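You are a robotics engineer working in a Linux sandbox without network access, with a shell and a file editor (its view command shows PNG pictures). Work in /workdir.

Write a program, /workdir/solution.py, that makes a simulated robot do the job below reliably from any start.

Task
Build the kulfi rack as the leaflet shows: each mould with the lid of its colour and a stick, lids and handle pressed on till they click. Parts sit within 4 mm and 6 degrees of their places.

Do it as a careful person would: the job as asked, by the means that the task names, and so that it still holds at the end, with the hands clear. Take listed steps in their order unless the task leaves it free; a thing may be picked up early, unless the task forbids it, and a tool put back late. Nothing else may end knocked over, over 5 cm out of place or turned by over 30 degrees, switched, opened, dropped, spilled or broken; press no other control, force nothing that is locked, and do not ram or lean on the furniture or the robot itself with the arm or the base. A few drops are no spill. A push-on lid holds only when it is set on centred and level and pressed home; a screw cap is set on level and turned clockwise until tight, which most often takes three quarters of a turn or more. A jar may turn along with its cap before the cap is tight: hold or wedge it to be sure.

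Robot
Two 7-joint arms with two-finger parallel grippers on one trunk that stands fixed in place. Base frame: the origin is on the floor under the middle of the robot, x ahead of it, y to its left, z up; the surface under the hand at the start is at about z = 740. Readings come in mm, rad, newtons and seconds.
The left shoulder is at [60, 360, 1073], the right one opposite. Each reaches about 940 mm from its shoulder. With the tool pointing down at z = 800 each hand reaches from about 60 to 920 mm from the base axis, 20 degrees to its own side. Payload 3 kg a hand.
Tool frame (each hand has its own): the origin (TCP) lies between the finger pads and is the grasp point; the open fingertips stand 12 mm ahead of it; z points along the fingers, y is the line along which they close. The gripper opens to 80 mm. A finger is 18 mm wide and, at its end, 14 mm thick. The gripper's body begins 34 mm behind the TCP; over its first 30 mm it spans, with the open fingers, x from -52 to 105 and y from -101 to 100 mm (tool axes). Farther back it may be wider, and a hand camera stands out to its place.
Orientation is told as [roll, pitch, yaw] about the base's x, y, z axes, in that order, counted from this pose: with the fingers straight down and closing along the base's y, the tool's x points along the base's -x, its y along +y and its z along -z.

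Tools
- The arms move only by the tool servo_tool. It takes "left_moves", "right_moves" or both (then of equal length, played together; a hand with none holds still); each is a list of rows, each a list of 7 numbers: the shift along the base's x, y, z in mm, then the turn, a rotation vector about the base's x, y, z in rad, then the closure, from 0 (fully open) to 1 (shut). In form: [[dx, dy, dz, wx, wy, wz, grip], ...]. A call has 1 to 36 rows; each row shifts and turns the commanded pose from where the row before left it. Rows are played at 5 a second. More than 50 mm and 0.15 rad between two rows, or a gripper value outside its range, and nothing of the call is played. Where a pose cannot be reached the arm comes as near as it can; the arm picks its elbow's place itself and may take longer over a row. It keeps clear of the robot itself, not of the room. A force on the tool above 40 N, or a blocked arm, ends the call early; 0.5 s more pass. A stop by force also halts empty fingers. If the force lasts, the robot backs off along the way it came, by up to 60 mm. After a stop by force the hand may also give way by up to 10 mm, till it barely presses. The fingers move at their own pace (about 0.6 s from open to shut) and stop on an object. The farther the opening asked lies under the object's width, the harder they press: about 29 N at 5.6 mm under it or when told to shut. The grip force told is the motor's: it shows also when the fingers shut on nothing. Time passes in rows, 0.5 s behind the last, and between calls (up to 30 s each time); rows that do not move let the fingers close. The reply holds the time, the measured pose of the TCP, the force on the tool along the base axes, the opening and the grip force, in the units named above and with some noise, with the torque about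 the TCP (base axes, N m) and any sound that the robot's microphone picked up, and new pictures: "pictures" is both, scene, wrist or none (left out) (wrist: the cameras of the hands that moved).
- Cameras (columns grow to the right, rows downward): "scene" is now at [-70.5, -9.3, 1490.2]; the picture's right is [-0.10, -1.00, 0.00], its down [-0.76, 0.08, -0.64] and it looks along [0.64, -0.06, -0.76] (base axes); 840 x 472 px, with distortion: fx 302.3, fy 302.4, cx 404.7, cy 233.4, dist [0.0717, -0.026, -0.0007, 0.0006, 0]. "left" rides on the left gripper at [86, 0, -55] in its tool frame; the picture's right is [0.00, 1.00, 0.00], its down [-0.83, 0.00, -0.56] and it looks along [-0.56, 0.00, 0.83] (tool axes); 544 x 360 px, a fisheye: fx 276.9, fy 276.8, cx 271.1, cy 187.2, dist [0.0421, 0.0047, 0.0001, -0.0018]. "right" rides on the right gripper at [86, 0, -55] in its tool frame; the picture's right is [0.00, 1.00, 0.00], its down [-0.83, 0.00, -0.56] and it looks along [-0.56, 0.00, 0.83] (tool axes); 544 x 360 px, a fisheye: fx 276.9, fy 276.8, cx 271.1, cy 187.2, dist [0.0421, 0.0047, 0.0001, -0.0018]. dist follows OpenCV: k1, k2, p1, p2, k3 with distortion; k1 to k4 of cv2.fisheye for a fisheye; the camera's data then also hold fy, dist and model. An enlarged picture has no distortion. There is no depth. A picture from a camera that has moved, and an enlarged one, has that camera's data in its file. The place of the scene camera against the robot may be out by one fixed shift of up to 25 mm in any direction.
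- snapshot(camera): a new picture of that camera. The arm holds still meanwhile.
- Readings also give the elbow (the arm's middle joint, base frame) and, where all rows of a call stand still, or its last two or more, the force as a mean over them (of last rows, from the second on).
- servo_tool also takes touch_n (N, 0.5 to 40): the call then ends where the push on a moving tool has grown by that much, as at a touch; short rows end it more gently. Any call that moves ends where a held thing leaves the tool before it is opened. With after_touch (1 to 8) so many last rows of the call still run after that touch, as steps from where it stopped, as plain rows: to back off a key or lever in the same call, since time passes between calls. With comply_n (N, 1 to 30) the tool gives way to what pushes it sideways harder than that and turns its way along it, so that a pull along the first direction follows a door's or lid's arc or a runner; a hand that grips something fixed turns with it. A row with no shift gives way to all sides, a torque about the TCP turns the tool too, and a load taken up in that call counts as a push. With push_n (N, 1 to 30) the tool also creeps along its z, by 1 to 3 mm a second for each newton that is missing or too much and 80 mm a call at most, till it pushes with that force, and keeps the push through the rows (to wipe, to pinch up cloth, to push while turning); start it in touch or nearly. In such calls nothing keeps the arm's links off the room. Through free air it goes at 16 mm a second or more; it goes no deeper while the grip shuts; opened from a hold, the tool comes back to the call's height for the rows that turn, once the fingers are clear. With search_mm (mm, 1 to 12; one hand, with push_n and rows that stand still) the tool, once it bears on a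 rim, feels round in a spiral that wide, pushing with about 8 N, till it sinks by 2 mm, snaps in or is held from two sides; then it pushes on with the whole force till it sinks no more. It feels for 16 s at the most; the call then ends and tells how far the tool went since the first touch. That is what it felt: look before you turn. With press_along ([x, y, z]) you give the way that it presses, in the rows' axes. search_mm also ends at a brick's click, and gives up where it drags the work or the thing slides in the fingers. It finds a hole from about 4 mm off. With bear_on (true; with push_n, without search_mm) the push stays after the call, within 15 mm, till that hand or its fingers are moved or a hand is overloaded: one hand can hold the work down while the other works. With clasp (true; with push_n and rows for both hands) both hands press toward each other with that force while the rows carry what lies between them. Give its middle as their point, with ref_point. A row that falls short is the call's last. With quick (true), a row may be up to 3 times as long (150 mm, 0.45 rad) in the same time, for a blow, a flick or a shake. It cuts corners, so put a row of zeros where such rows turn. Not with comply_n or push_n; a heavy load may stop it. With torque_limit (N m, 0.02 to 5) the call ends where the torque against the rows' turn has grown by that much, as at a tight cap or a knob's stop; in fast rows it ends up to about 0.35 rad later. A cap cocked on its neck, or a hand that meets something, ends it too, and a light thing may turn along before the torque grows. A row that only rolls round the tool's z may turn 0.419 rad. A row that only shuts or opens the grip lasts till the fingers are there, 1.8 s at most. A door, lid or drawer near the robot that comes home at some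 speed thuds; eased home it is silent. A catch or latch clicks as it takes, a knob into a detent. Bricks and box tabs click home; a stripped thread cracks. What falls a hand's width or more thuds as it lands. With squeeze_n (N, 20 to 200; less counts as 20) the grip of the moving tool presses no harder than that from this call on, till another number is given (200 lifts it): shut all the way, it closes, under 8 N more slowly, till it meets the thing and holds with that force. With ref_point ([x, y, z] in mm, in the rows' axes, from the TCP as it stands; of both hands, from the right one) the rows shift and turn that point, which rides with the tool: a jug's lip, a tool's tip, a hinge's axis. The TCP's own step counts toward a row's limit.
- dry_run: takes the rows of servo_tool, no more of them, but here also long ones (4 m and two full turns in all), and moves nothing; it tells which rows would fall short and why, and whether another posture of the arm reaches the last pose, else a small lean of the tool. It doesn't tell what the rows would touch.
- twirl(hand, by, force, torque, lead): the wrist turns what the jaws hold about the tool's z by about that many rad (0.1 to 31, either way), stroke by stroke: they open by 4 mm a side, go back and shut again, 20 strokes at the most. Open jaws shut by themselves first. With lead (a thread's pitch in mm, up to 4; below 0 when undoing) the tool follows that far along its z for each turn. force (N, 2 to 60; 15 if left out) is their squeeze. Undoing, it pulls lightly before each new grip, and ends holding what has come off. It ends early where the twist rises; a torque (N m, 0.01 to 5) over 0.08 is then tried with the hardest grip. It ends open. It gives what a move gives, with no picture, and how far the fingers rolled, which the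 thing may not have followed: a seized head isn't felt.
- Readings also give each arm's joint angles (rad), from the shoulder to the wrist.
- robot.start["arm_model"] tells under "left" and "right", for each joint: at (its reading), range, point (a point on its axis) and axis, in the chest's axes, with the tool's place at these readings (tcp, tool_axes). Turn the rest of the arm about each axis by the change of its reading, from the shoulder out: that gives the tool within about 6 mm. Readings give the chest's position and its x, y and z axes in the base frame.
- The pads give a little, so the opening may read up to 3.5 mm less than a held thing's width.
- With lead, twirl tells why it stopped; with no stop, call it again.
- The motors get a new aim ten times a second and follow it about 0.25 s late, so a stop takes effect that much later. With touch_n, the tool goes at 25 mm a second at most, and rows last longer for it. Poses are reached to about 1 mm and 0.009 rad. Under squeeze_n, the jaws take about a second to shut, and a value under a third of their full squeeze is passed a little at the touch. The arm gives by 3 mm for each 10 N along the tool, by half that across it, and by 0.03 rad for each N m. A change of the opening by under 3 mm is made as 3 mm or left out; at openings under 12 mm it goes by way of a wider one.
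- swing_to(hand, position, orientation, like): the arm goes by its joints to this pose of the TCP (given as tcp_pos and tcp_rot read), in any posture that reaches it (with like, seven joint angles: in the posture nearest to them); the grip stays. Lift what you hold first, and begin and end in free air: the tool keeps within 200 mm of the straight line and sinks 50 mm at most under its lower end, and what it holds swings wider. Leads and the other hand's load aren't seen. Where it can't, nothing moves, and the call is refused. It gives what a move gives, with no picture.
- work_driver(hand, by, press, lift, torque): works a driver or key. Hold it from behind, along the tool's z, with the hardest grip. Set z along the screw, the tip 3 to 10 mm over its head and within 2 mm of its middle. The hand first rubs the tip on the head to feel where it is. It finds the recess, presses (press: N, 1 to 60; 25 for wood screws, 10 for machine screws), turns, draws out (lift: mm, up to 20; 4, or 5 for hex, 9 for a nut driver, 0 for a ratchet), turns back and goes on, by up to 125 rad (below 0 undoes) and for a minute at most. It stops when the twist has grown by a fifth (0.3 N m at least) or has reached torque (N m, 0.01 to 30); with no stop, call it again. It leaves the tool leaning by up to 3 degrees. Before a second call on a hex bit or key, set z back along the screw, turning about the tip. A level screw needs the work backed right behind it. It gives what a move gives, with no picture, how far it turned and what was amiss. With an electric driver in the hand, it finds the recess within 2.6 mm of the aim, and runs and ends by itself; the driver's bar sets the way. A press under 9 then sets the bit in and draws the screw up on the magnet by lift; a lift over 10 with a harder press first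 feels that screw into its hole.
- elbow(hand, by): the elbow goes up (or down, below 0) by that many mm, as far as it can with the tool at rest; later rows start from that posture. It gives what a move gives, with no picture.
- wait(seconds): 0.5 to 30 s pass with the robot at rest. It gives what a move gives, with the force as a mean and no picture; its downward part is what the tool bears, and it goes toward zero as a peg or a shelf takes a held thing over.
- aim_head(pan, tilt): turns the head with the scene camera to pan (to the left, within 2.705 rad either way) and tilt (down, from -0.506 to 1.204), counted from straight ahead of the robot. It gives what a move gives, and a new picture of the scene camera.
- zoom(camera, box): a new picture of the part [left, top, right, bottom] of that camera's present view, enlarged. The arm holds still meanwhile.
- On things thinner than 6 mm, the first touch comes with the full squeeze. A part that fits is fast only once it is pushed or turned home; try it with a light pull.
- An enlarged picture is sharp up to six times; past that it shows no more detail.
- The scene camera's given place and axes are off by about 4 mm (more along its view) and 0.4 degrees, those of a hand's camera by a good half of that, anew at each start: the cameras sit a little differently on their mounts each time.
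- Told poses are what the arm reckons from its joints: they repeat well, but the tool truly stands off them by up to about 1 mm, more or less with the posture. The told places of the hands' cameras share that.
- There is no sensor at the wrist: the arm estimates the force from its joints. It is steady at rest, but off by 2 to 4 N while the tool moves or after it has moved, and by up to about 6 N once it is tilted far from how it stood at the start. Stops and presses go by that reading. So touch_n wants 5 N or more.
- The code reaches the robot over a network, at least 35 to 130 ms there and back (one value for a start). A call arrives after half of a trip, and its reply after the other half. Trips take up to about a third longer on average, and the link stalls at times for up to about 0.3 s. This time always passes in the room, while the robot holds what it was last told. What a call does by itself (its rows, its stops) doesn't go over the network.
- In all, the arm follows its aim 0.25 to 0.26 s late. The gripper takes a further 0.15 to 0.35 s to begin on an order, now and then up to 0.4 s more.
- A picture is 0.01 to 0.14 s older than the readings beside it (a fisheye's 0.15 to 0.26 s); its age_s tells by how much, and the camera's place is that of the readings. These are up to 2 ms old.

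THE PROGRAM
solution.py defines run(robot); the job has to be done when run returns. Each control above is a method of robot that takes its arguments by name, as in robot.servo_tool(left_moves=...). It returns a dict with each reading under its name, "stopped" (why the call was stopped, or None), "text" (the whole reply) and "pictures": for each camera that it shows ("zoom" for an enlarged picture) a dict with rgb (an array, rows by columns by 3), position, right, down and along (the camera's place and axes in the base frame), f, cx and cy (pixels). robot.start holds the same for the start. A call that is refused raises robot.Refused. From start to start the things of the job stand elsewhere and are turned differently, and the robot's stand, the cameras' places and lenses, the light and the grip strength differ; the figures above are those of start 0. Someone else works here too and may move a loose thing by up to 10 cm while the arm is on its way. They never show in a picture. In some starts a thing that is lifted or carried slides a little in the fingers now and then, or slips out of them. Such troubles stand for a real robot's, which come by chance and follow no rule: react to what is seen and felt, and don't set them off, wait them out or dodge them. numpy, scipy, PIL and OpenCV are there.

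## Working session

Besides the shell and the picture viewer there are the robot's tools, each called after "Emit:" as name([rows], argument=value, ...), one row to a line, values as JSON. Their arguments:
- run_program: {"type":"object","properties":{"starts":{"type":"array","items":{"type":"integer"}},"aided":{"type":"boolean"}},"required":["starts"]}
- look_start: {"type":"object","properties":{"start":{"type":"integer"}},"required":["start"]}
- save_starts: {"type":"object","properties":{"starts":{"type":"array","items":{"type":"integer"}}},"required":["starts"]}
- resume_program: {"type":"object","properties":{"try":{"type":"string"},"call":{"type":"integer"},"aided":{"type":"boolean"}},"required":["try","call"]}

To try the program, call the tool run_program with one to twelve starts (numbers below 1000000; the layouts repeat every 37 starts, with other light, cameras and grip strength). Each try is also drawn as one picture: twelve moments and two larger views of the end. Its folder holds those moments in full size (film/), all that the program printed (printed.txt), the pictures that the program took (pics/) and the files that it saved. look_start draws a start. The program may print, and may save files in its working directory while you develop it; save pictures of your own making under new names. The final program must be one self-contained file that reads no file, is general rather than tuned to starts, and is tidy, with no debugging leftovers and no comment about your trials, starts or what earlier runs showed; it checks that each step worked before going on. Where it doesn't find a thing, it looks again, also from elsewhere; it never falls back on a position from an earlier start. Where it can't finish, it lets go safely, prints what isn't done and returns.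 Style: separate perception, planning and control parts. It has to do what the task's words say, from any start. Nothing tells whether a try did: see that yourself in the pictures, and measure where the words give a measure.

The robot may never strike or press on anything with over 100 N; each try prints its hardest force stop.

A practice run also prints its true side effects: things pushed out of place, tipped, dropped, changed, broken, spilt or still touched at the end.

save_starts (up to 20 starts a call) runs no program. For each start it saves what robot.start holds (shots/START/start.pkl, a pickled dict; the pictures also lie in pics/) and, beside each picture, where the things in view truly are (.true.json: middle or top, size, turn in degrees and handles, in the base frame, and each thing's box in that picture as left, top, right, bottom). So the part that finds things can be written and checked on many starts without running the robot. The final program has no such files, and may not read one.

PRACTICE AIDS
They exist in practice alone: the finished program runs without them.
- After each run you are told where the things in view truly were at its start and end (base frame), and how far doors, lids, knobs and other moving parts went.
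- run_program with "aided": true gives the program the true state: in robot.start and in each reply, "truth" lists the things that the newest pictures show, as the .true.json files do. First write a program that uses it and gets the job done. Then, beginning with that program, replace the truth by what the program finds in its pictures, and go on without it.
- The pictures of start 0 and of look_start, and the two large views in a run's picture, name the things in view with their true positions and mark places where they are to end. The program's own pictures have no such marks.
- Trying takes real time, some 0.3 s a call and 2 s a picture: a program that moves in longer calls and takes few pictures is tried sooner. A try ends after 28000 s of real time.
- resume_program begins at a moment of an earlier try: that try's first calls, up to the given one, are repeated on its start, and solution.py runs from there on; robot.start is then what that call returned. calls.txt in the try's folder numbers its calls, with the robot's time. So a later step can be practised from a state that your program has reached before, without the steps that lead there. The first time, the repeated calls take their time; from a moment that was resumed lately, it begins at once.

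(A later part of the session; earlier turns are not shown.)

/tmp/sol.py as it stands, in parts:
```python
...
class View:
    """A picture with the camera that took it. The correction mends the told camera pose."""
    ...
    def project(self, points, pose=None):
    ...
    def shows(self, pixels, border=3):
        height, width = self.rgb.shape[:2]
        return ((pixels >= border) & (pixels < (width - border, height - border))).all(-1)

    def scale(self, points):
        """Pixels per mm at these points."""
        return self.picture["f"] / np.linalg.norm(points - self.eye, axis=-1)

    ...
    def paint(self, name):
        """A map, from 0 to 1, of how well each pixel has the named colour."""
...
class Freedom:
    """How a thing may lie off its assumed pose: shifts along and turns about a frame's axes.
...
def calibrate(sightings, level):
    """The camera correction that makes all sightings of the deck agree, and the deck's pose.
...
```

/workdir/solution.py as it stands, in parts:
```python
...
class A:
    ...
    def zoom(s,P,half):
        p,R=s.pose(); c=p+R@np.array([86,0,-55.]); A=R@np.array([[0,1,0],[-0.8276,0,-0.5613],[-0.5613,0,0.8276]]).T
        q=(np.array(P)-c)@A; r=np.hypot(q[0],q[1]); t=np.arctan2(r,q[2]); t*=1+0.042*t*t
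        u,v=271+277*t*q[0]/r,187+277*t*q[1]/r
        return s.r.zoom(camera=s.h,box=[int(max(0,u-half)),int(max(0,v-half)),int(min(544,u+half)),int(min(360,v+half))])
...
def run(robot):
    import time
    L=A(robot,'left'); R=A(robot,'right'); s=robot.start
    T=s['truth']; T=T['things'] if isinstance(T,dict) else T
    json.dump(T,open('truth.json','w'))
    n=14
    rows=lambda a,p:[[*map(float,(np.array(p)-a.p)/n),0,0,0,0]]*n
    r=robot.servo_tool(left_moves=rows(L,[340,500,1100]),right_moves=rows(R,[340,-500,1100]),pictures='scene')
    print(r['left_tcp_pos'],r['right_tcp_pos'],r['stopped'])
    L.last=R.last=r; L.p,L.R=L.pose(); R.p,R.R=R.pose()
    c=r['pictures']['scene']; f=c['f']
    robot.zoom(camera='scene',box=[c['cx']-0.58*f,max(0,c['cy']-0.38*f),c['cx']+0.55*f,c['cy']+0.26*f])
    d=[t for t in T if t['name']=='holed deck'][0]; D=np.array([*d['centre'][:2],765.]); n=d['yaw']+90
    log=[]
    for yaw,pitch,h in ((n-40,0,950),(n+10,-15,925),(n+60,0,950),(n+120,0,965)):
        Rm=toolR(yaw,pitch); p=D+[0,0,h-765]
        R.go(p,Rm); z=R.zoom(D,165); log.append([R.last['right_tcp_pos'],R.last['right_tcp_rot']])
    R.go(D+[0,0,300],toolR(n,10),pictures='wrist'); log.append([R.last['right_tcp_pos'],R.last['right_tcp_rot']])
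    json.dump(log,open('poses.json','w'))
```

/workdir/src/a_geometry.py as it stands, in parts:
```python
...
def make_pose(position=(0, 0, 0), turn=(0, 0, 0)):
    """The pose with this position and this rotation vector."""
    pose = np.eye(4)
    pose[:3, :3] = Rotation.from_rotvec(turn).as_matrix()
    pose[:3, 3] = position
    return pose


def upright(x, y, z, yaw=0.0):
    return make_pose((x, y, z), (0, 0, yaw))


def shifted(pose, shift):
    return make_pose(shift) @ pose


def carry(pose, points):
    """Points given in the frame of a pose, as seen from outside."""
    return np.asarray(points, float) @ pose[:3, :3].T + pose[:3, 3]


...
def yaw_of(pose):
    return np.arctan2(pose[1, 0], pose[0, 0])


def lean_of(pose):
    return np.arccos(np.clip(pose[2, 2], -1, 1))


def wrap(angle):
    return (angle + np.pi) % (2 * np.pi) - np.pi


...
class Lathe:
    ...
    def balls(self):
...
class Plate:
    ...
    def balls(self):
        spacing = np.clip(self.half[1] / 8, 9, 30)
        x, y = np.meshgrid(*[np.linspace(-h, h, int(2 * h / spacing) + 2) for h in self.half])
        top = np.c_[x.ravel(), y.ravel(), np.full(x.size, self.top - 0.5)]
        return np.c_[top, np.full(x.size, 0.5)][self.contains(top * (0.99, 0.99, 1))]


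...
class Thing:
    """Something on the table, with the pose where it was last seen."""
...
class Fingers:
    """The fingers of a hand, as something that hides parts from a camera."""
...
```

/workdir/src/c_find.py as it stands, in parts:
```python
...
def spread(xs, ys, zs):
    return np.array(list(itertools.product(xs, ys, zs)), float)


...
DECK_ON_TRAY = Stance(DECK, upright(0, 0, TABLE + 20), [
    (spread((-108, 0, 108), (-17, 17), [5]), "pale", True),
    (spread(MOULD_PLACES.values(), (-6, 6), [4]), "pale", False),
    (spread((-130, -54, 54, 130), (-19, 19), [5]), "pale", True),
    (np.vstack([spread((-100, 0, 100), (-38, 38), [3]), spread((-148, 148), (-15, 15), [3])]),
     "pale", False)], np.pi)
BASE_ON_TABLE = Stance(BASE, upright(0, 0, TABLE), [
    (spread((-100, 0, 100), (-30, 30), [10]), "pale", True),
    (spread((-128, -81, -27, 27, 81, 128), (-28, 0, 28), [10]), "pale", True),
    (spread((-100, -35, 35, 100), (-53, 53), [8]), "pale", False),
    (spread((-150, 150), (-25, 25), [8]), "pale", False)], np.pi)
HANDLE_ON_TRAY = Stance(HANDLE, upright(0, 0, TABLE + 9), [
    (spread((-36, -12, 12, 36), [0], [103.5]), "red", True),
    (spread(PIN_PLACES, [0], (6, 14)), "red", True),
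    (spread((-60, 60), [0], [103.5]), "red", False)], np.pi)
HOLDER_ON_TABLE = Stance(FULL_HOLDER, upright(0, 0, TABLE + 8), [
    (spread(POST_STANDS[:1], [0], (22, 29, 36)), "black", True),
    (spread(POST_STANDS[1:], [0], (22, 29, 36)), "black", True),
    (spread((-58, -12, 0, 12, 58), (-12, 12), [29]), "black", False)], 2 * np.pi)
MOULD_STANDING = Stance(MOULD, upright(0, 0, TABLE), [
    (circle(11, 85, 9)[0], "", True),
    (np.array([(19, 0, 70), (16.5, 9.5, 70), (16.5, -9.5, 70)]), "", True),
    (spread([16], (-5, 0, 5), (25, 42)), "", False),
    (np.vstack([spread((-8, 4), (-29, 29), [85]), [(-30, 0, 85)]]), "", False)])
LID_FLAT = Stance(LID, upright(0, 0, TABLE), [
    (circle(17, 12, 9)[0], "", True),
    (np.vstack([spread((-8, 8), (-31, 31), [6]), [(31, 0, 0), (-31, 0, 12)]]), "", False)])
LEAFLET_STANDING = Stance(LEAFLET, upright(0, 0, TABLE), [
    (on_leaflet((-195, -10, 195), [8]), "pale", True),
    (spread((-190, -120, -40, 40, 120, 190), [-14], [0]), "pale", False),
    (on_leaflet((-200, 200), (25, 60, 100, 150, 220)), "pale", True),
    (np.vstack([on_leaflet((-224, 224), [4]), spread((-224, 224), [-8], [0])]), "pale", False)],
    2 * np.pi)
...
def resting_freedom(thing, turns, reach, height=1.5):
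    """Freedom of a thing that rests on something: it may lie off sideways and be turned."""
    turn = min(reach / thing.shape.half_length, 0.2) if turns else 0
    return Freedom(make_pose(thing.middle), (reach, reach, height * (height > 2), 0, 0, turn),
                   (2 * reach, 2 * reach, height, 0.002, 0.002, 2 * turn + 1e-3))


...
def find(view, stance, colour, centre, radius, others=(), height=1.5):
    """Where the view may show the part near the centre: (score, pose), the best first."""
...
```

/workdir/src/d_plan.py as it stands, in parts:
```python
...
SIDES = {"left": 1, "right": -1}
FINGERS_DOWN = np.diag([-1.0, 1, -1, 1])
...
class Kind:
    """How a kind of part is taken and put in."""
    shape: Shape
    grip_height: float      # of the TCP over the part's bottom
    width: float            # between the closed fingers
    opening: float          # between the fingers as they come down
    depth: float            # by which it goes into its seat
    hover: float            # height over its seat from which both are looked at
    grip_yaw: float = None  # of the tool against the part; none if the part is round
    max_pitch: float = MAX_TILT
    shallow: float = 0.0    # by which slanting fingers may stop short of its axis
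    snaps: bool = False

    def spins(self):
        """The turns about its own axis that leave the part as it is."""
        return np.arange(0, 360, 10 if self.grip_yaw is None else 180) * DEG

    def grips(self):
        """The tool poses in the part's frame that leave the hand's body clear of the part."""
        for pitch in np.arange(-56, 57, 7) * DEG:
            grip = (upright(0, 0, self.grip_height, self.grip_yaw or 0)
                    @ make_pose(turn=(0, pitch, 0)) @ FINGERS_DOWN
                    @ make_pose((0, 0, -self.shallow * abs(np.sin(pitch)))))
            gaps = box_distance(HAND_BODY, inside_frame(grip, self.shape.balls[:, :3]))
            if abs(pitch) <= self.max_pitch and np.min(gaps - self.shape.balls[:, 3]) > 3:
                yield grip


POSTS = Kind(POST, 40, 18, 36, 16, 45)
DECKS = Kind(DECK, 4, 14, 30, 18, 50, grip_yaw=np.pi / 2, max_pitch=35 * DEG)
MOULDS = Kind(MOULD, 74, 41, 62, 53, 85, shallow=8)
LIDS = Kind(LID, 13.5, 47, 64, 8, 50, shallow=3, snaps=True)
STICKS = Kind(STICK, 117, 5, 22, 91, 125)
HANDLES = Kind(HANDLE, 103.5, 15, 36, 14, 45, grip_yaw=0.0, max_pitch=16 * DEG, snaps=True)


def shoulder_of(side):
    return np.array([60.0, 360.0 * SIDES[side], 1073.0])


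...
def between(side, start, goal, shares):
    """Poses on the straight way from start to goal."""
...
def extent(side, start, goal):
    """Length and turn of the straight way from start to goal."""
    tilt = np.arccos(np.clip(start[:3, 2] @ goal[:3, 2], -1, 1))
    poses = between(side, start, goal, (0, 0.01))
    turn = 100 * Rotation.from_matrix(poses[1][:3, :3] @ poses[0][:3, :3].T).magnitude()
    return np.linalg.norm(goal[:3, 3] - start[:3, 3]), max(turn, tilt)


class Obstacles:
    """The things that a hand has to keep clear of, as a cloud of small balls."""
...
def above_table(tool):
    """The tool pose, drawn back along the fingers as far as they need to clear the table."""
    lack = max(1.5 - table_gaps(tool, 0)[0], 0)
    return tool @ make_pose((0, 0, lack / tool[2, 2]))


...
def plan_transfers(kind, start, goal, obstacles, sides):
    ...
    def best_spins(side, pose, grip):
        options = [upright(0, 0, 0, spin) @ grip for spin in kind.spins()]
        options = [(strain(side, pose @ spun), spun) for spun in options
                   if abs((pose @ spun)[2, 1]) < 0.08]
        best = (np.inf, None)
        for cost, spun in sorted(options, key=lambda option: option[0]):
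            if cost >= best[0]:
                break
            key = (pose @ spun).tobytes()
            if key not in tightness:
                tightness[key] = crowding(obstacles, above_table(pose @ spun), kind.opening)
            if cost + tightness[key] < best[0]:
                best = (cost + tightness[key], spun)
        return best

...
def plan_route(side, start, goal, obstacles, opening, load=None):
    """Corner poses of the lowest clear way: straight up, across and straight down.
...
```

```bash
cd /workdir && python3 - <<'E'
s=open('src/d_plan.py').read()
s=s.replace("np.arange(0, 360, 10 if self.grip_yaw is None else 180)","np.arange(0, 360, 7.5 if self.grip_yaw is None else 180)")
s=s.replace('''        for pitch in np.arange(-56, 57, 7) * DEG:
            grip = (upright(0, 0, self.grip_height, self.grip_yaw or 0)
                    @ make_pose(turn=(0, pitch, 0)) @ FINGERS_DOWN
''','''        for pitch, roll in itertools.product(np.arange(-56, 57, 7) * DEG, self.rolls):
            grip = (upright(0, 0, self.grip_height, self.grip_yaw or 0)
                    @ make_pose(turn=(roll, 0, 0)) @ make_pose(turn=(0, pitch, 0)) @ FINGERS_DOWN
''').replace("    shallow: float = 0.0","    rolls: tuple = (0.0,)\n    shallow: float = 0.0")
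s=s.replace("max_pitch=16 * DEG, snaps=True)","max_pitch=16 * DEG,\n               rolls=(-24 * DEG, 24 * DEG), snaps=True)")
s=s.replace("if abs((pose @ spun)[2, 1]) < 0.08]","if abs(abs((pose @ spun)[2, 1]) - abs(grip[2, 1])) < 0.08]")
open('src/d_plan.py','w').write(s)
E
cat > src/e_control.py <<'E'
# ======================================================================================
# Control
# ======================================================================================

ROWS_PER_CALL = 36
FULL_OPENING = 80.0


class Setback(Exception):
    """Something did not go as planned; the step can be tried again."""


def sounds_in(reply):
    return " ".join(line for line in reply["text"].splitlines() if line.startswith("heard"))


def row_between(start, goal, closure):
    turn = Rotation.from_matrix(goal[:3, :3] @ start[:3, :3].T).as_rotvec()
    return [float(value) for value in (*(goal[:3, 3] - start[:3, 3]), *turn, closure)]


def zoom_box(view, points, margin, smallest):
    """A square of the view's picture round these points, or what of it fits the picture."""
    height, width = view.rgb.shape[:2]
    pixels = np.clip(view.project(points), 0, (width, height))
    pad = margin * view.scale(points)[:, None]
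    low, high = (pixels - pad).min(0), (pixels + pad).max(0)
    half = np.minimum(max((high - low).max(), smallest), (width, height)) / 2
    centre = np.clip((low + high) / 2, half, (width, height) - half)
    return [int(round(value)) for value in (*(centre - half), *(centre + half))]


class Arm:
    """One arm with its gripper and its camera."""

    def __init__(self, robot, side):
        self.robot, self.side = robot, side
        self.read(robot.start)
        self.aim, self.opening = self.pose, FULL_OPENING
        self.picture = robot.start["pictures"][side]
        self.mount = np.linalg.inv(self.pose) @ View(self.picture).told
        self.correction = np.eye(4)
        self.calibrated = False
        self.heard = ""

    def read(self, reply):
        self.pose = make_pose(reply[self.side + "_tcp_pos"])
        self.pose[:3, :3] = Rotation.from_euler("xyz", reply[self.side + "_tcp_rot"]).as_matrix()
        self.pose = self.pose @ FINGERS_DOWN
        self.gap = reply[self.side + "_finger_gap"]
        self.force = np.array(reply[self.side + "_wrist_force"])

    def rows(self, poses):
        closure = 1 - self.opening / FULL_OPENING
        return [row_between(a, b, closure) for a, b in zip([self.aim, *poses], poses)]

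    def play(self, poses, **options):
        """Commands these poses one after the other; tells why it stopped early, if it did."""
        for first in range(0, len(poses), ROWS_PER_CALL):
            chunk = poses[first:first + ROWS_PER_CALL]
            reply = self.robot.servo_tool(**{self.side + "_moves": self.rows(chunk)}, **options)
            self.read(reply)
            self.heard += sounds_in(reply)
            self.aim = chunk[-1]
            if reply["stopped"] or "push_n" in options:
                self.aim = self.pose
                return reply["stopped"]
        return None

    def legs(self, corners, step):
        """Poses along straight legs, each of which starts and ends gently."""
        poses = []
        for start, goal in zip([self.aim, *corners], corners):
            length, turn = extent(self.side, start, goal)
            if length > 0.05 or turn > 0.0005:
                count = int(np.pi / 2 * max(length / step, turn / (step / 320))) + 1
                shares = (1 - np.cos(np.pi * np.arange(1, count + 1) / count)) / 2
                poses += between(self.side, start, goal, shares)
        return poses

    def move(self, *corners, step=40):
        """Moves through free air, and takes note of how far the arm lags behind its aim."""
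        stopped = self.play(self.legs(corners, step) + [corners[-1]])
        if stopped:
            raise Setback(f"the {self.side} arm was stopped: {stopped}")
        miss = np.linalg.norm(self.pose[:3, 3] - self.aim[:3, 3])
        self.aim, = between(self.side, self.aim, self.pose, [1.0 if miss > 1.5 else 0.3])
        return miss

    def go_to(self, goal, within=1.0):
        """Moves straight to a pose and corrects what is left, sideways above all."""
        for _ in range(3):
            self.move(goal, step=20)
            miss = self.pose[:3, 3] - goal[:3, 3]
            if np.linalg.norm(miss * (1, 1, 0.4)) < within:
                return
        if np.linalg.norm(miss) > 3:
            raise Setback(f"the {self.side} arm falls short of its goal")

    def lower(self, level, touch, step=4.0):
        """Sinks straight down to that level, or till it bears on something with that force."""
        drop = self.aim[2, 3] - level
        depths = np.linspace(0, drop, int(max(drop, 0) / step) + 2)[1:]
        return self.play([shifted(self.aim, -depth * UP) for depth in depths], touch_n=touch)

    def feel_for_hole(self, push):
        """Feels round in a spiral till the held part sinks."""
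        self.play([self.aim] * 3, push_n=push, search_mm=4, press_along=[0, 0, -1])

    def set_fingers(self, opening):
        self.opening = opening
        self.play([self.aim] * 3)

    def reaches(self, corners):
        """Whether the arm can follow a way, as far as a dry run tells."""
        poses = []
        for start, goal in zip([self.aim, *corners], corners):
            poses += between(self.side, start, goal, (1 / 3, 2 / 3, 1))
        reply = self.robot.dry_run(**{self.side + "_moves": self.rows(poses)})
        return "short" not in reply["text"]

    def look(self, points=None, margin=8):
        """An enlarged picture of these points, or the whole picture."""
        if points is None:
            return View(self.robot.snapshot(camera=self.side)["pictures"][self.side],
                        self.correction)
        whole = View(self.picture)
        whole.pose = self.pose @ self.mount @ self.correction
        reply = self.robot.zoom(camera=self.side, box=zoom_box(whole, points, margin, 90))
        return View(reply["pictures"]["zoom"], self.correction)


E
cat > src/f_job.py <<'E'
# ======================================================================================
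# The job
# ======================================================================================

FOUND = 0.33    # the least quality of a fit that counts as seeing a part


def parking(side):
    return make_pose((290, 540 * SIDES[side], 1130)) @ FINGERS_DOWN


def raised(pose, height):
    return shifted(pose, height * UP)


def facing_away(pose):
    """The pose of a symmetric long part whose y points away from the robot."""
    return pose if pose[:2, 1] @ pose[:2, 3] > 0 else pose @ upright(0, 0, 0, np.pi)


@dataclass
class Step:
    """One part, the things that bear it, and its place: along the first of them and in height."""
    name: str
    kind: Kind
    bearers: tuple
    level: float
    along: float = 0.0


class Builder:
    def __init__(self, robot):
        self.robot = robot
        self.arms = {side: Arm(robot, side) for side in SIDES}
        self.things = {}
        self.scene_shift = np.zeros(3)
        self.vacant = []
        self.held = None

    # ---------------------------------------------------------------- seeing

    def add(self, name, shape, pose, colour=""):
        self.things[name] = Thing(name, shape, pose, colour)

    def others(self, *names):
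        return [thing for name, thing in self.things.items() if name not in names]

    def blockers(self, arm, name):
        return self.others(name, "wall", "prop") + [Fingers(arm.pose, arm.gap)]

    def scene_view(self, points=None):
        """A picture of the scene camera, enlarged round these points if there are any."""
        if points is None:
            picture = self.scene = self.robot.snapshot(camera="scene")["pictures"]["scene"]
        else:
            whole = self.shifted_view(self.scene)
            pixels = np.clip(whole.project(points), 0, whole.rgb.shape[1::-1])
            box = [int(value) for value in (*pixels.min(0), *pixels.max(0))]
            picture = self.robot.zoom(camera="scene", box=box)["pictures"]["zoom"]
        return self.shifted_view(picture)

    def shifted_view(self, picture):
        view = View(picture)
        view.pose = shifted(view.told, self.scene_shift)
        return view

    def calibrate_camera(self, arm):
        """Looks at the deck from four sides to learn how the hand's camera sits."""
        deck = self.things["deck"]
        offset = deck.middle - shoulder_of(arm.side)
        middle = np.arctan2(offset[1], offset[0]) - 45 * DEG * SIDES[arm.side]
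        level, sightings = deck.pose[2, 3], []
        for turn, height in ((35, 225), (-25, 200), (-85, 215), (95, 205)):
            tool = upright(*deck.middle[:2], level + height, middle + turn * DEG * SIDES[arm.side])
            self.travel(arm, tool @ FINGERS_DOWN @ make_pose((50, 0, 0)))
            if not sightings:
                seen = find(arm.look(), DECK_ON_TRAY if level < TABLE + 30 else
                            replace(DECK_ON_TRAY, rest=upright(0, 0, level), probes=DECK_ON_TRAY.probes[:1]),
                            "", deck.middle, 130, height=6)
                deck.pose = facing_away(seen[0][1])
            view = arm.look(deck.balls()[:, :3])
            freedom = Freedom(deck.pose, (8, 8, 6, 0, 0, 0.02), (20, 20, 8, 0.01, 0.02, 0.1))
            fit = measure([view], deck, freedom, self.blockers(arm, "deck"))
            if fit.quality > 0.5:
                sightings.append((view, fit.pose))
        arm.correction, deck.pose, error = calibrate(sightings, level)
        arm.calibrated = True
        print(f"{arm.side} camera calibrated to {error:.1f} mm")

    def survey(self):
        for arm in self.arms.values():
            arm.move(raised(arm.aim, max(parking(arm.side)[2, 3] - arm.aim[2, 3], 0)), parking(arm.side))
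        whole = self.scene_view()
        score, pose = find(whole, DECK_ON_TRAY, "", (550, 50), 600, height=25)[0]
        self.add("deck", DECK, facing_away(pose))
        frame = self.things["deck"].pose
        views = [self.scene_view(carry(frame, spread(us, (-130, 480), (-20, 110))))
                 for us in ((-520, -40), (-260, 260), (40, 520))]
        middle = views[1]
        ray = make_pose(pose[:3, 3])
        ray[:3, :3] = middle.pose[:3, :3]
        apparent = measure([middle], self.things["deck"],
                           Freedom(ray, (4, 4, 35, 0, 0, 0), (20, 20, 60, 0.007, 0.007, 0.02))).pose
        arm = self.arms["left" if frame[1, 3] > 150 else "right"]
        self.calibrate_camera(arm)
        frame = self.things["deck"].pose
        self.scene_shift = frame[:3, 3] - apparent[:3, 3]
        views = [self.shifted_view(view.picture) for view in views]

        def best(stance, colour, centre, radius, among=views):
            found = [item for view in among for item in
                     find(view, stance, colour, centre, radius, self.others("wall", "prop"))[:1]]
            return max(found, key=lambda item: item[0])[1]

        self.add("handle", HANDLE, facing_away(best(HANDLE_ON_TRAY, "", carry(frame, (0, 45, 0)), 60, views[1:2])))
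        self.add("base", BASE, facing_away(best(BASE_ON_TABLE, "", carry(frame, (0, 160, 0)), 200, views[1:2])))
        base = self.things["base"].pose
        leaflet = best(LEAFLET_STANDING, "", carry(base, (-50, 130, 0)), 220, [self.shifted_view(whole.picture)])
        self.add("leaflet", LEAFLET, leaflet)
        self.add("prop", LEAFLET_PROP, leaflet)
        self.add("wall", WALL, leaflet @ make_pose((0, wall_distance(views[2], leaflet), 0)))
        holder = best(HOLDER_ON_TABLE, "", base[:3, 3], 560)
        self.add("holder", HOLDER, holder)
        for number, x in enumerate(POST_STANDS):
            self.add(f"post {number + 1}", POST, holder @ make_pose((x, 0, 0)))
        for number, x in enumerate(STICK_STANDS):
            self.add(f"stick {number + 1}", STICK, holder @ make_pose((x, STICK_ROW, 0)))
        for name, stance in (("mould", MOULD_STANDING), ("lid", LID_FLAT)):
            for colour in MOULD_PLACES:
                self.add(f"{colour} {name}", stance.shape, best(stance, colour, base[:3, 3], 600), colour)

    def freedom(self, thing, reach, focus=None):
        """How a thing that stands somewhere may be off the pose where it is thought to be."""
        freedom = resting_freedom(thing, thing.shape.half_length > 50, reach, 0.3)
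        if thing.shape is STICK:
            return Freedom(make_pose(carry(thing.pose, (0, 0, 115))), (reach, reach, 0, 0.03, 0.03, 0),
                           (2 * reach, 2 * reach, 0.3, 0.03, 0.03, 1e-3))
        if focus is not None:
            return Freedom(make_pose(focus), (reach, reach, 0, 0, 0, 0.02), (*freedom.sigmas[:5], 0.03))
        return freedom

    def sight(self, arm, thing, views, freedom):
        fit = measure(views, thing, freedom, self.blockers(arm, thing.name))
        if fit.quality < FOUND:
            raise Setback(f"the {thing.name} is not where it was")
        thing.pose = fit.pose

    # ---------------------------------------------------------------- moving

    def travel(self, arm, goal):
        load = self.held and replace(self.held, pose=self.hold)
        obstacles = Obstacles(self.others(load.name if load else ""))
        arm.move(*plan_route(arm.side, arm.aim, goal, obstacles, arm.gap, load), step=28 if load else 42)
        if load:
            self.held.pose = arm.pose @ self.hold

    def take_arm(self, side):
        for arm in self.arms.values():
            if arm.side != side and np.linalg.norm((arm.pose - parking(arm.side))[:3, 3]) > 20:
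                self.travel(arm, parking(arm.side))
        if not self.arms[side].calibrated:
            self.calibrate_camera(self.arms[side])
        return self.arms[side]

    # ---------------------------------------------------------------- steps

    def seat(self, step):
        """The pose that the step's part is to have."""
        first, last = self.things[step.bearers[0]].pose, self.things[step.bearers[-1]].pose
        if len(step.bearers) == 2:
            (x, y), (dx, dy) = (first + last)[:2, 3] / 2, (last - first)[:2, 3]
            return upright(x, y, step.level, np.arctan2(dy, dx))
        x, y, _ = carry(first, (step.along, 0, self.things[step.bearers[0]].shape.middle[2]))
        return upright(x, y, step.level)

    def pick(self, arm, thing, kind, grip):
        look = 50 + 0.45 * thing.shape.half_length
        arm.opening = max(kind.opening, 50) if kind is STICKS else kind.opening
        self.travel(arm, raised(above_table(thing.pose @ grip), look))
        before = thing.pose
        self.sight(arm, thing, [arm.look(thing.balls()[:, :3], 14)], self.freedom(thing, 13))
        grasp = thing.pose @ grip
        if kind.grip_yaw is None:
            grasp[:3, :3] = (before @ grip)[:3, :3]
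        grasp = above_table(grasp)
        arm.opening = kind.opening
        top = thing.balls()[:, 2].max()
        arm.go_to(raised(grasp, max(top - grasp[2, 3], 0) + 22))
        if arm.lower(grasp[2, 3], touch=10, step=5) and arm.pose[2, 3] > grasp[2, 3] + 2.5:
            raise Setback(f"the fingers met something on the way to the {thing.name}")
        arm.go_to(grasp, within=0.8)
        arm.set_fingers(0)
        if abs(arm.gap - kind.width) > 3:
            raise Setback(f"the fingers closed to {arm.gap:.0f} mm, not on the {thing.name}")
        self.held, self.hold = thing, np.linalg.inv(arm.pose) @ thing.pose
        self.hold[1, 3] -= carry(self.hold, (0, 0, kind.grip_height))[1]
        self.vacant.append(thing.pose)
        arm.move(raised(arm.aim, 48), step=12)

    def measure_hold(self, arm, views):
        thing = self.held
        thing.pose = arm.pose @ self.hold
        frame = make_pose(arm.pose[:3, 3])
        across = arm.pose[:3, 1]
        frame[:3, :3] = np.c_[arm.pose[:3, 0], across, arm.pose[:3, 2]]
        freedom = Freedom(frame, (4, 0, 7, 0, 0.12, 0), (1.5, 0.8, 1.5, 0.01, 0.05, 0.01))
        self.sight(arm, thing, views, freedom)
        self.hold = np.linalg.inv(arm.pose) @ thing.pose

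    def tool_for(self, arm, kind, seat):
        """The tool pose, nearest in turn to the present one, that puts the held part at a seat."""
        turn = yaw_of(np.linalg.inv(seat) @ arm.pose @ self.hold)
        if kind.grip_yaw is not None:
            turn = np.pi * round(turn / np.pi)
        return seat @ upright(0, 0, 0, turn) @ np.linalg.inv(self.hold)

    def look_at_seat(self, arm, step):
        seat, held = self.seat(step), self.held.balls()[:, :3]
        if step.kind is HANDLES:
            self.measure_hold(arm, [arm.look(held[np.linalg.norm(held - arm.pose[:3, 3], axis=1) < 50].tolist() + [carry(arm.pose @ self.hold, (x, 0, 0)) for x in PIN_PLACES if (self.hold @ (x, 0, 0, 1))[0] < 0])])
            return
        spots = [carry(seat, (x, 0, step.kind.depth)) for x in (PIN_PLACES if len(step.bearers) == 2 else [0])]
        views = []
        for name, spot_ in zip(step.bearers, spots):
            bearer = self.things[name].balls()[:, :3]
            views.append(arm.look(np.vstack([held[np.linalg.norm((held - spot_)[:, :2], axis=1) < 60],
                                             bearer[np.linalg.norm(bearer - spot_, axis=1) < 45]])))
        self.measure_hold(arm, views)
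        for name, spot_, view in zip(step.bearers, spots, views):
            bearer = self.things[name]
            self.sight(arm, bearer, [view], self.freedom(bearer, 8, spot_ if bearer.shape.half_length > 50 else None))

    def insert(self, arm, step):
        kind = step.kind
        goal = self.tool_for(arm, kind, self.seat(step))
        arm.go_to(raised(goal, kind.depth + 6), within=0.5)
        arm.heard = ""
        if kind.depth > 25:
            arm.lower(goal[2, 3] + 8, touch=9, step=5)
        if kind.depth <= 25 or arm.pose[2, 3] < goal[2, 3] + 10:
            arm.lower(goal[2, 3] - 4, touch=9, step=2)
        print("height", arm.pose[2, 3] - goal[2, 3])
        if arm.pose[2, 3] > goal[2, 3] + 3:
            arm.feel_for_hole(12)
            print("height after search", arm.pose[2, 3] - goal[2, 3])
        if arm.pose[2, 3] > goal[2, 3] + 3.5:
            raise Setback(f"the {step.name} does not go in")
        if kind.snaps:
            for force in (12, 8, 8):
                if "snap" in arm.heard or "click" in arm.heard:
                    break
                arm.lower(arm.aim[2, 3] - 8, touch=force, step=1)
            print("heard", arm.heard)
        arm.move(raised(arm.pose, 0.5), step=5)

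    def release(self, arm, kind, seat):
        thing, self.held = self.held, None
        thing.pose = arm.pose @ self.hold
        thing.pose = upright(*thing.pose[:2, 3], seat[2, 3], yaw_of(thing.pose))
        arm.set_fingers(kind.opening)
        arm.move(raised(arm.aim, 50 + 0.45 * thing.shape.half_length), step=15)
        freedom = self.freedom(thing, 4)
        freedom = replace(freedom, ranges=(4, 4, 4, *freedom.ranges[3:]), sigmas=(4, 4, 2, 0.03, 0.03, freedom.sigmas[5]))
        fit = measure([arm.look(thing.balls()[:, :3])], thing, freedom, self.blockers(arm, thing.name))
        print("check", thing.name, round(fit.quality, 2), (fit.pose - seat)[:3, 3].round(1), round(lean_of(fit.pose) / DEG, 1))
        if thing.shape is DECK:
            thing.pose = facing_away(thing.pose)

    def choose(self, kind, thing, goal):
        plans = plan_transfers(kind, thing.pose, goal, Obstacles(self.others(thing.name)), SIDES)
        return plans[0] if plans else None

    def do(self, step):
        thing, kind = self.things[step.name], step.kind
        plan = self.choose(kind, thing, self.seat(step))
        if plan is None:
            raise Setback(f"no way to bring the {step.name} to its place")
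        arm = self.take_arm(plan.side)
        if kind is HANDLES:
            for name in step.bearers:
                post = self.things[name]
                tool = upright(*post.pose[:2, 3], 935, yaw_of(self.things["deck"].pose) + np.pi / 2) @ FINGERS_DOWN
                arm.opening = 80
                self.travel(arm, tool)
                self.sight(arm, post, [arm.look(post.balls()[:, :3])], self.freedom(post, 4))
        self.pick(arm, thing, kind, plan.pick)
        self.travel(arm, raised(self.seat(step) @ plan.place, kind.hover))
        self.look_at_seat(arm, step)
        self.insert(arm, step)
        self.release(arm, kind, self.seat(step))

    def steps(self):
        posts = ("post 1", "post 2")
        yield from (Step(name, POSTS, ("base",), TABLE + 10, x) for name, x in zip(posts, PIN_PLACES))
        yield Step("deck", DECKS, posts, TABLE + 58)
        yield from (Step(f"{colour} mould", MOULDS, ("deck",), TABLE + 10, x) for colour, x in MOULD_PLACES.items())
        yield from (Step(f"{colour} lid", LIDS, (f"{colour} mould",), TABLE + 87.5) for colour in MOULD_PLACES)
        yield from (Step(f"stick {number + 1}", STICKS, (f"{colour} lid",), TABLE + 15) for number, colour in enumerate(MOULD_PLACES))
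        yield Step("handle", HANDLES, posts, TABLE + 63)

    def build(self):
        self.survey()
        for step in self.steps():
            self.do(step)


def run(robot):
    try:
        Builder(robot).build()
    except Setback as why:
        print("Not done:", why)
E
cat >> src/c_find.py <<'E'
def wall_distance(view, leaflet):
    """How far behind the leaflet's foot the pale wall stands, judged by the table's back edge."""
    depths = np.arange(190, 300, 5)
    pixels = np.rint(view.project(carry(leaflet, spread((270, 290, 310), depths, [0])))).astype(int)
    shown = view.shows(pixels, 0)
    pixels[~shown] = 0
    pale = np.where(shown, view.paint("pale")[pixels[:, 1], pixels[:, 0]], 1).reshape(3, -1)
    return depths[np.argmax(pale.mean(0) > 0.5)] + 18


E
cat > dev/debug.py <<'E'


# ---- practice logging (never part of the final program)
import builtins, json, os, pickle, time, traceback
np.set_printoptions(precision=1, suppress=True, linewidth=200)
LOG = open("log.txt", "w"); STATE = {"t": 0, "n": 0, "truth": [], "pic": 0}
def log(*a): builtins.print("%5.0f" % STATE["t"], *a, file=LOG, flush=True)
def print(*a): log("**", *a)
class Spy:
    def __init__(s, r): s.r = r; s.start = r.start; s.Refused = r.Refused
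    def __getattr__(s, name):
        def call(**k):
            out = getattr(s.r, name)(**k); STATE["n"] += 1; STATE["t"] = out.get("time_s", STATE["t"])
            if out.get("pictures"):
                T = out.get("truth") or []; STATE["truth"] = T["things"] if isinstance(T, dict) else T
                for p in out["pictures"].values(): p["_truth"] = STATE["truth"]; p["_call"] = STATE["n"]
            extra = [l for l in out["text"].split("\n") if not l.startswith(("left_", "right_", "time_s", "chest", "head pan", "pictures", "truth"))]
            if name == "servo_tool":
                h = "left" if "left_moves" in k else "right"
                log("   #%d" % STATE["n"], h[0], len(k[h + "_moves"]), {a: b for a, b in k.items() if "moves" not in a} or "", np.array(out[h + "_tcp_pos"]), np.degrees(out[h + "_tcp_rot"]), "F", np.array(out[h + "_wrist_force"]), "gap", out[h + "_finger_gap"], *extra)
            elif name not in ("zoom", "snapshot"): log("   #%d" % STATE["n"], name, *extra)
            return out
        return call
FITS = []
_measure = measure
def measure(views, thing, freedom, others=(), tries=3):
    fit = _measure(views, thing, freedom, others, tries)
    if thing.name:
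        new = replace(thing, pose=fit.pose); key = thing.name.split()[0] if thing.name[-1].isdigit() else thing.name.split()[-1]
        T = [t for t in views[0].picture.get("_truth", []) if t["name"].endswith(key) and thing.colour in t["name"]]
        mid = carry(fit.pose, (0, 0, {"post": 34, "deck": 2.5, "mould": 42.5, "lid": 9.5, "stick": 62.5, "base": 13}.get(key, 0)))
        t = min(T, key=lambda t: np.linalg.norm(t["centre"] - mid)) if T else None
        log(" fit%d" % len(FITS), thing.name, "q%.2f" % fit.quality, "d", new.middle - thing.middle, "lean %.1f" % (lean_of(fit.pose) / DEG), "dyaw %.1f" % (wrap(yaw_of(fit.pose) - yaw_of(thing.pose)) / DEG), *(("ERR", mid - t["centre"], "tilt", t["tilt"]) if t else ()))
        FITS.append(dict(name=thing.name, colour=thing.colour, calls=[v.picture["_call"] for v in views], cams=[v.pose for v in views], positions=[np.array(v.picture["position"]) for v in views], fs=[v.picture["f"] for v in views], before=thing.pose, pose=fit.pose, q=fit.quality, freedom=(freedom.frame, freedom.ranges, freedom.sigmas), truth=t,
                         others=[(o.name, o.pose) if isinstance(o, Thing) else (o.gap, o.pose) for o in others]))
        pickle.dump(FITS, open("fits.pkl", "wb"))
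    return fit
_plan = plan_transfers
def plan_transfers(kind, *a, **k):
    plans = _plan(kind, *a, **k)
    log(" plans", ["%s%+.0f:%.0f" % (p.side[0], np.degrees(np.arcsin(p.pick[2, 0])), p.cost) for p in plans[:4]]); return plans
_do = Builder.do
def do(self, step, *a, **k): log("STEP", step.name); return _do(self, step, *a, **k)
Builder.do = do
_run = run
def run(robot):
    try: _run(Spy(robot))
    except Exception: log(traceback.format_exc()); builtins.print(traceback.format_exc()[-600:])
    LOG.close(); builtins.print(*[l[:150] for l in open("log.txt").read().splitlines() if "**" in l][-2:], sep="\n")
E
cat > build.sh <<'E'
#!/bin/bash
# ./build.sh [debug [extra files]]
cd /workdir; cat src/*.py > solution.py
if [ "$1" = debug ]; then cat dev/debug.py "${@:2}" >> solution.py; fi
python3 -m py_compile solution.py && wc -l solution.py
E
chmod +x build.sh; cat > dev/x_dry.py <<'E'
_survey = Builder.survey
def survey(self):
    _survey(self); a = self.arms["right"]
    a.reaches([raised(a.aim, 30)]); a.reaches([shifted(a.aim, (700, 0, 0))]); a.reaches([make_pose((200, -200, 850)) @ make_pose(turn=(0, -0.8, 0)) @ FINGERS_DOWN])
    for t in self.things.values(): log(t.name, t.pose[:3, 3], round(yaw_of(t.pose) / DEG))
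Builder.survey = survey
E
./build.sh debug dev/x_dry.py
```

```text
1402 solution.py
```

Emit:
run_program(starts=[5], aided=true)

```text
start 5: the program ran to its end; ended at 124 s after 42 calls; force stops 0; side effects: ku post0 is still touched; picture: runs/015_start5/film.png
truly, at the start (base frame, mm): kulfi rack base middle [590.0, 39.0, 753.0], turned -101.0 degrees; rack post middle [610.0, -167.0, 782.0], turned -90.0 degrees; rack post middle [610.0, -239.0, 782.0], turned -90.0 degrees; holed deck middle [420.0, 25.0, 762.0], turned -100.0 degrees; orange kulfi mould middle [545.0, 275.0, 782.0], turned -52.0 degrees; bamboo stick middle [650.0, -149.0, 810.0], turned -90.0 degrees; green kulfi mould middle [651.0, 323.0, 782.0], turned 30.0 degrees; bamboo stick middle [650.0, -185.0, 810.0], turned -90.0 degrees; pink kulfi mould middle [444.0, 277.0, 782.0], turned 163.0 degrees; bamboo stick middle [650.0, -221.0, 810.0], turned -90.0 degrees; purple kulfi mould middle [568.0, 365.0, 782.0], turned 117.0 degrees; bamboo stick middle [650.0, -257.0, 810.0], turned -90.0 degrees; orange mould lid middle [403.0, -259.0, 749.0], turned -142.0 degrees; green mould lid middle [425.0, -186.0, 749.0], turned -95.0 degrees; pink mould lid middle [509.0, -259.0, 749.0], turned 146.0 degrees; purple mould lid middle [534.0, -182.0, 749.0], turned 18.0 degrees
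truly, at the end (base frame, mm): kulfi rack base middle [590.0, 39.0, 753.0], turned -101.0 degrees; rack post middle [632.0, 159.0, 823.0], turned -97.0 degrees; rack post middle [610.0, -239.0, 782.0], turned -90.0 degrees; holed deck middle [420.0, 25.0, 762.0], turned -100.0 degrees; orange kulfi mould middle [545.0, 275.0, 782.0], turned -52.0 degrees; bamboo stick middle [650.0, -149.0, 810.0], turned -90.0 degrees; green kulfi mould middle [651.0, 323.0, 782.0], turned 30.0 degrees; bamboo stick middle [650.0, -185.0, 810.0], turned -90.0 degrees; pink kulfi mould middle [444.0, 277.0, 782.0], turned 163.0 degrees; bamboo stick middle [650.0, -221.0, 810.0], turned -90.0 degrees; purple kulfi mould middle [568.0, 365.0, 782.0], turned 117.0 degrees; bamboo stick middle [650.0, -257.0, 810.0], turned -90.0 degrees; orange mould lid middle [403.0, -259.0, 749.0], turned -142.0 degrees; green mould lid middle [425.0, -186.0, 749.0], turned -95.0 degrees; pink mould lid middle [509.0, -259.0, 749.0], turned 146.0 degrees; purple mould lid middle [534.0, -182.0, 749.0], turned 18.0 degrees
  102 ** left camera calibrated to 0.1 mm
  124 ** Not done: the base is not where it was
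```

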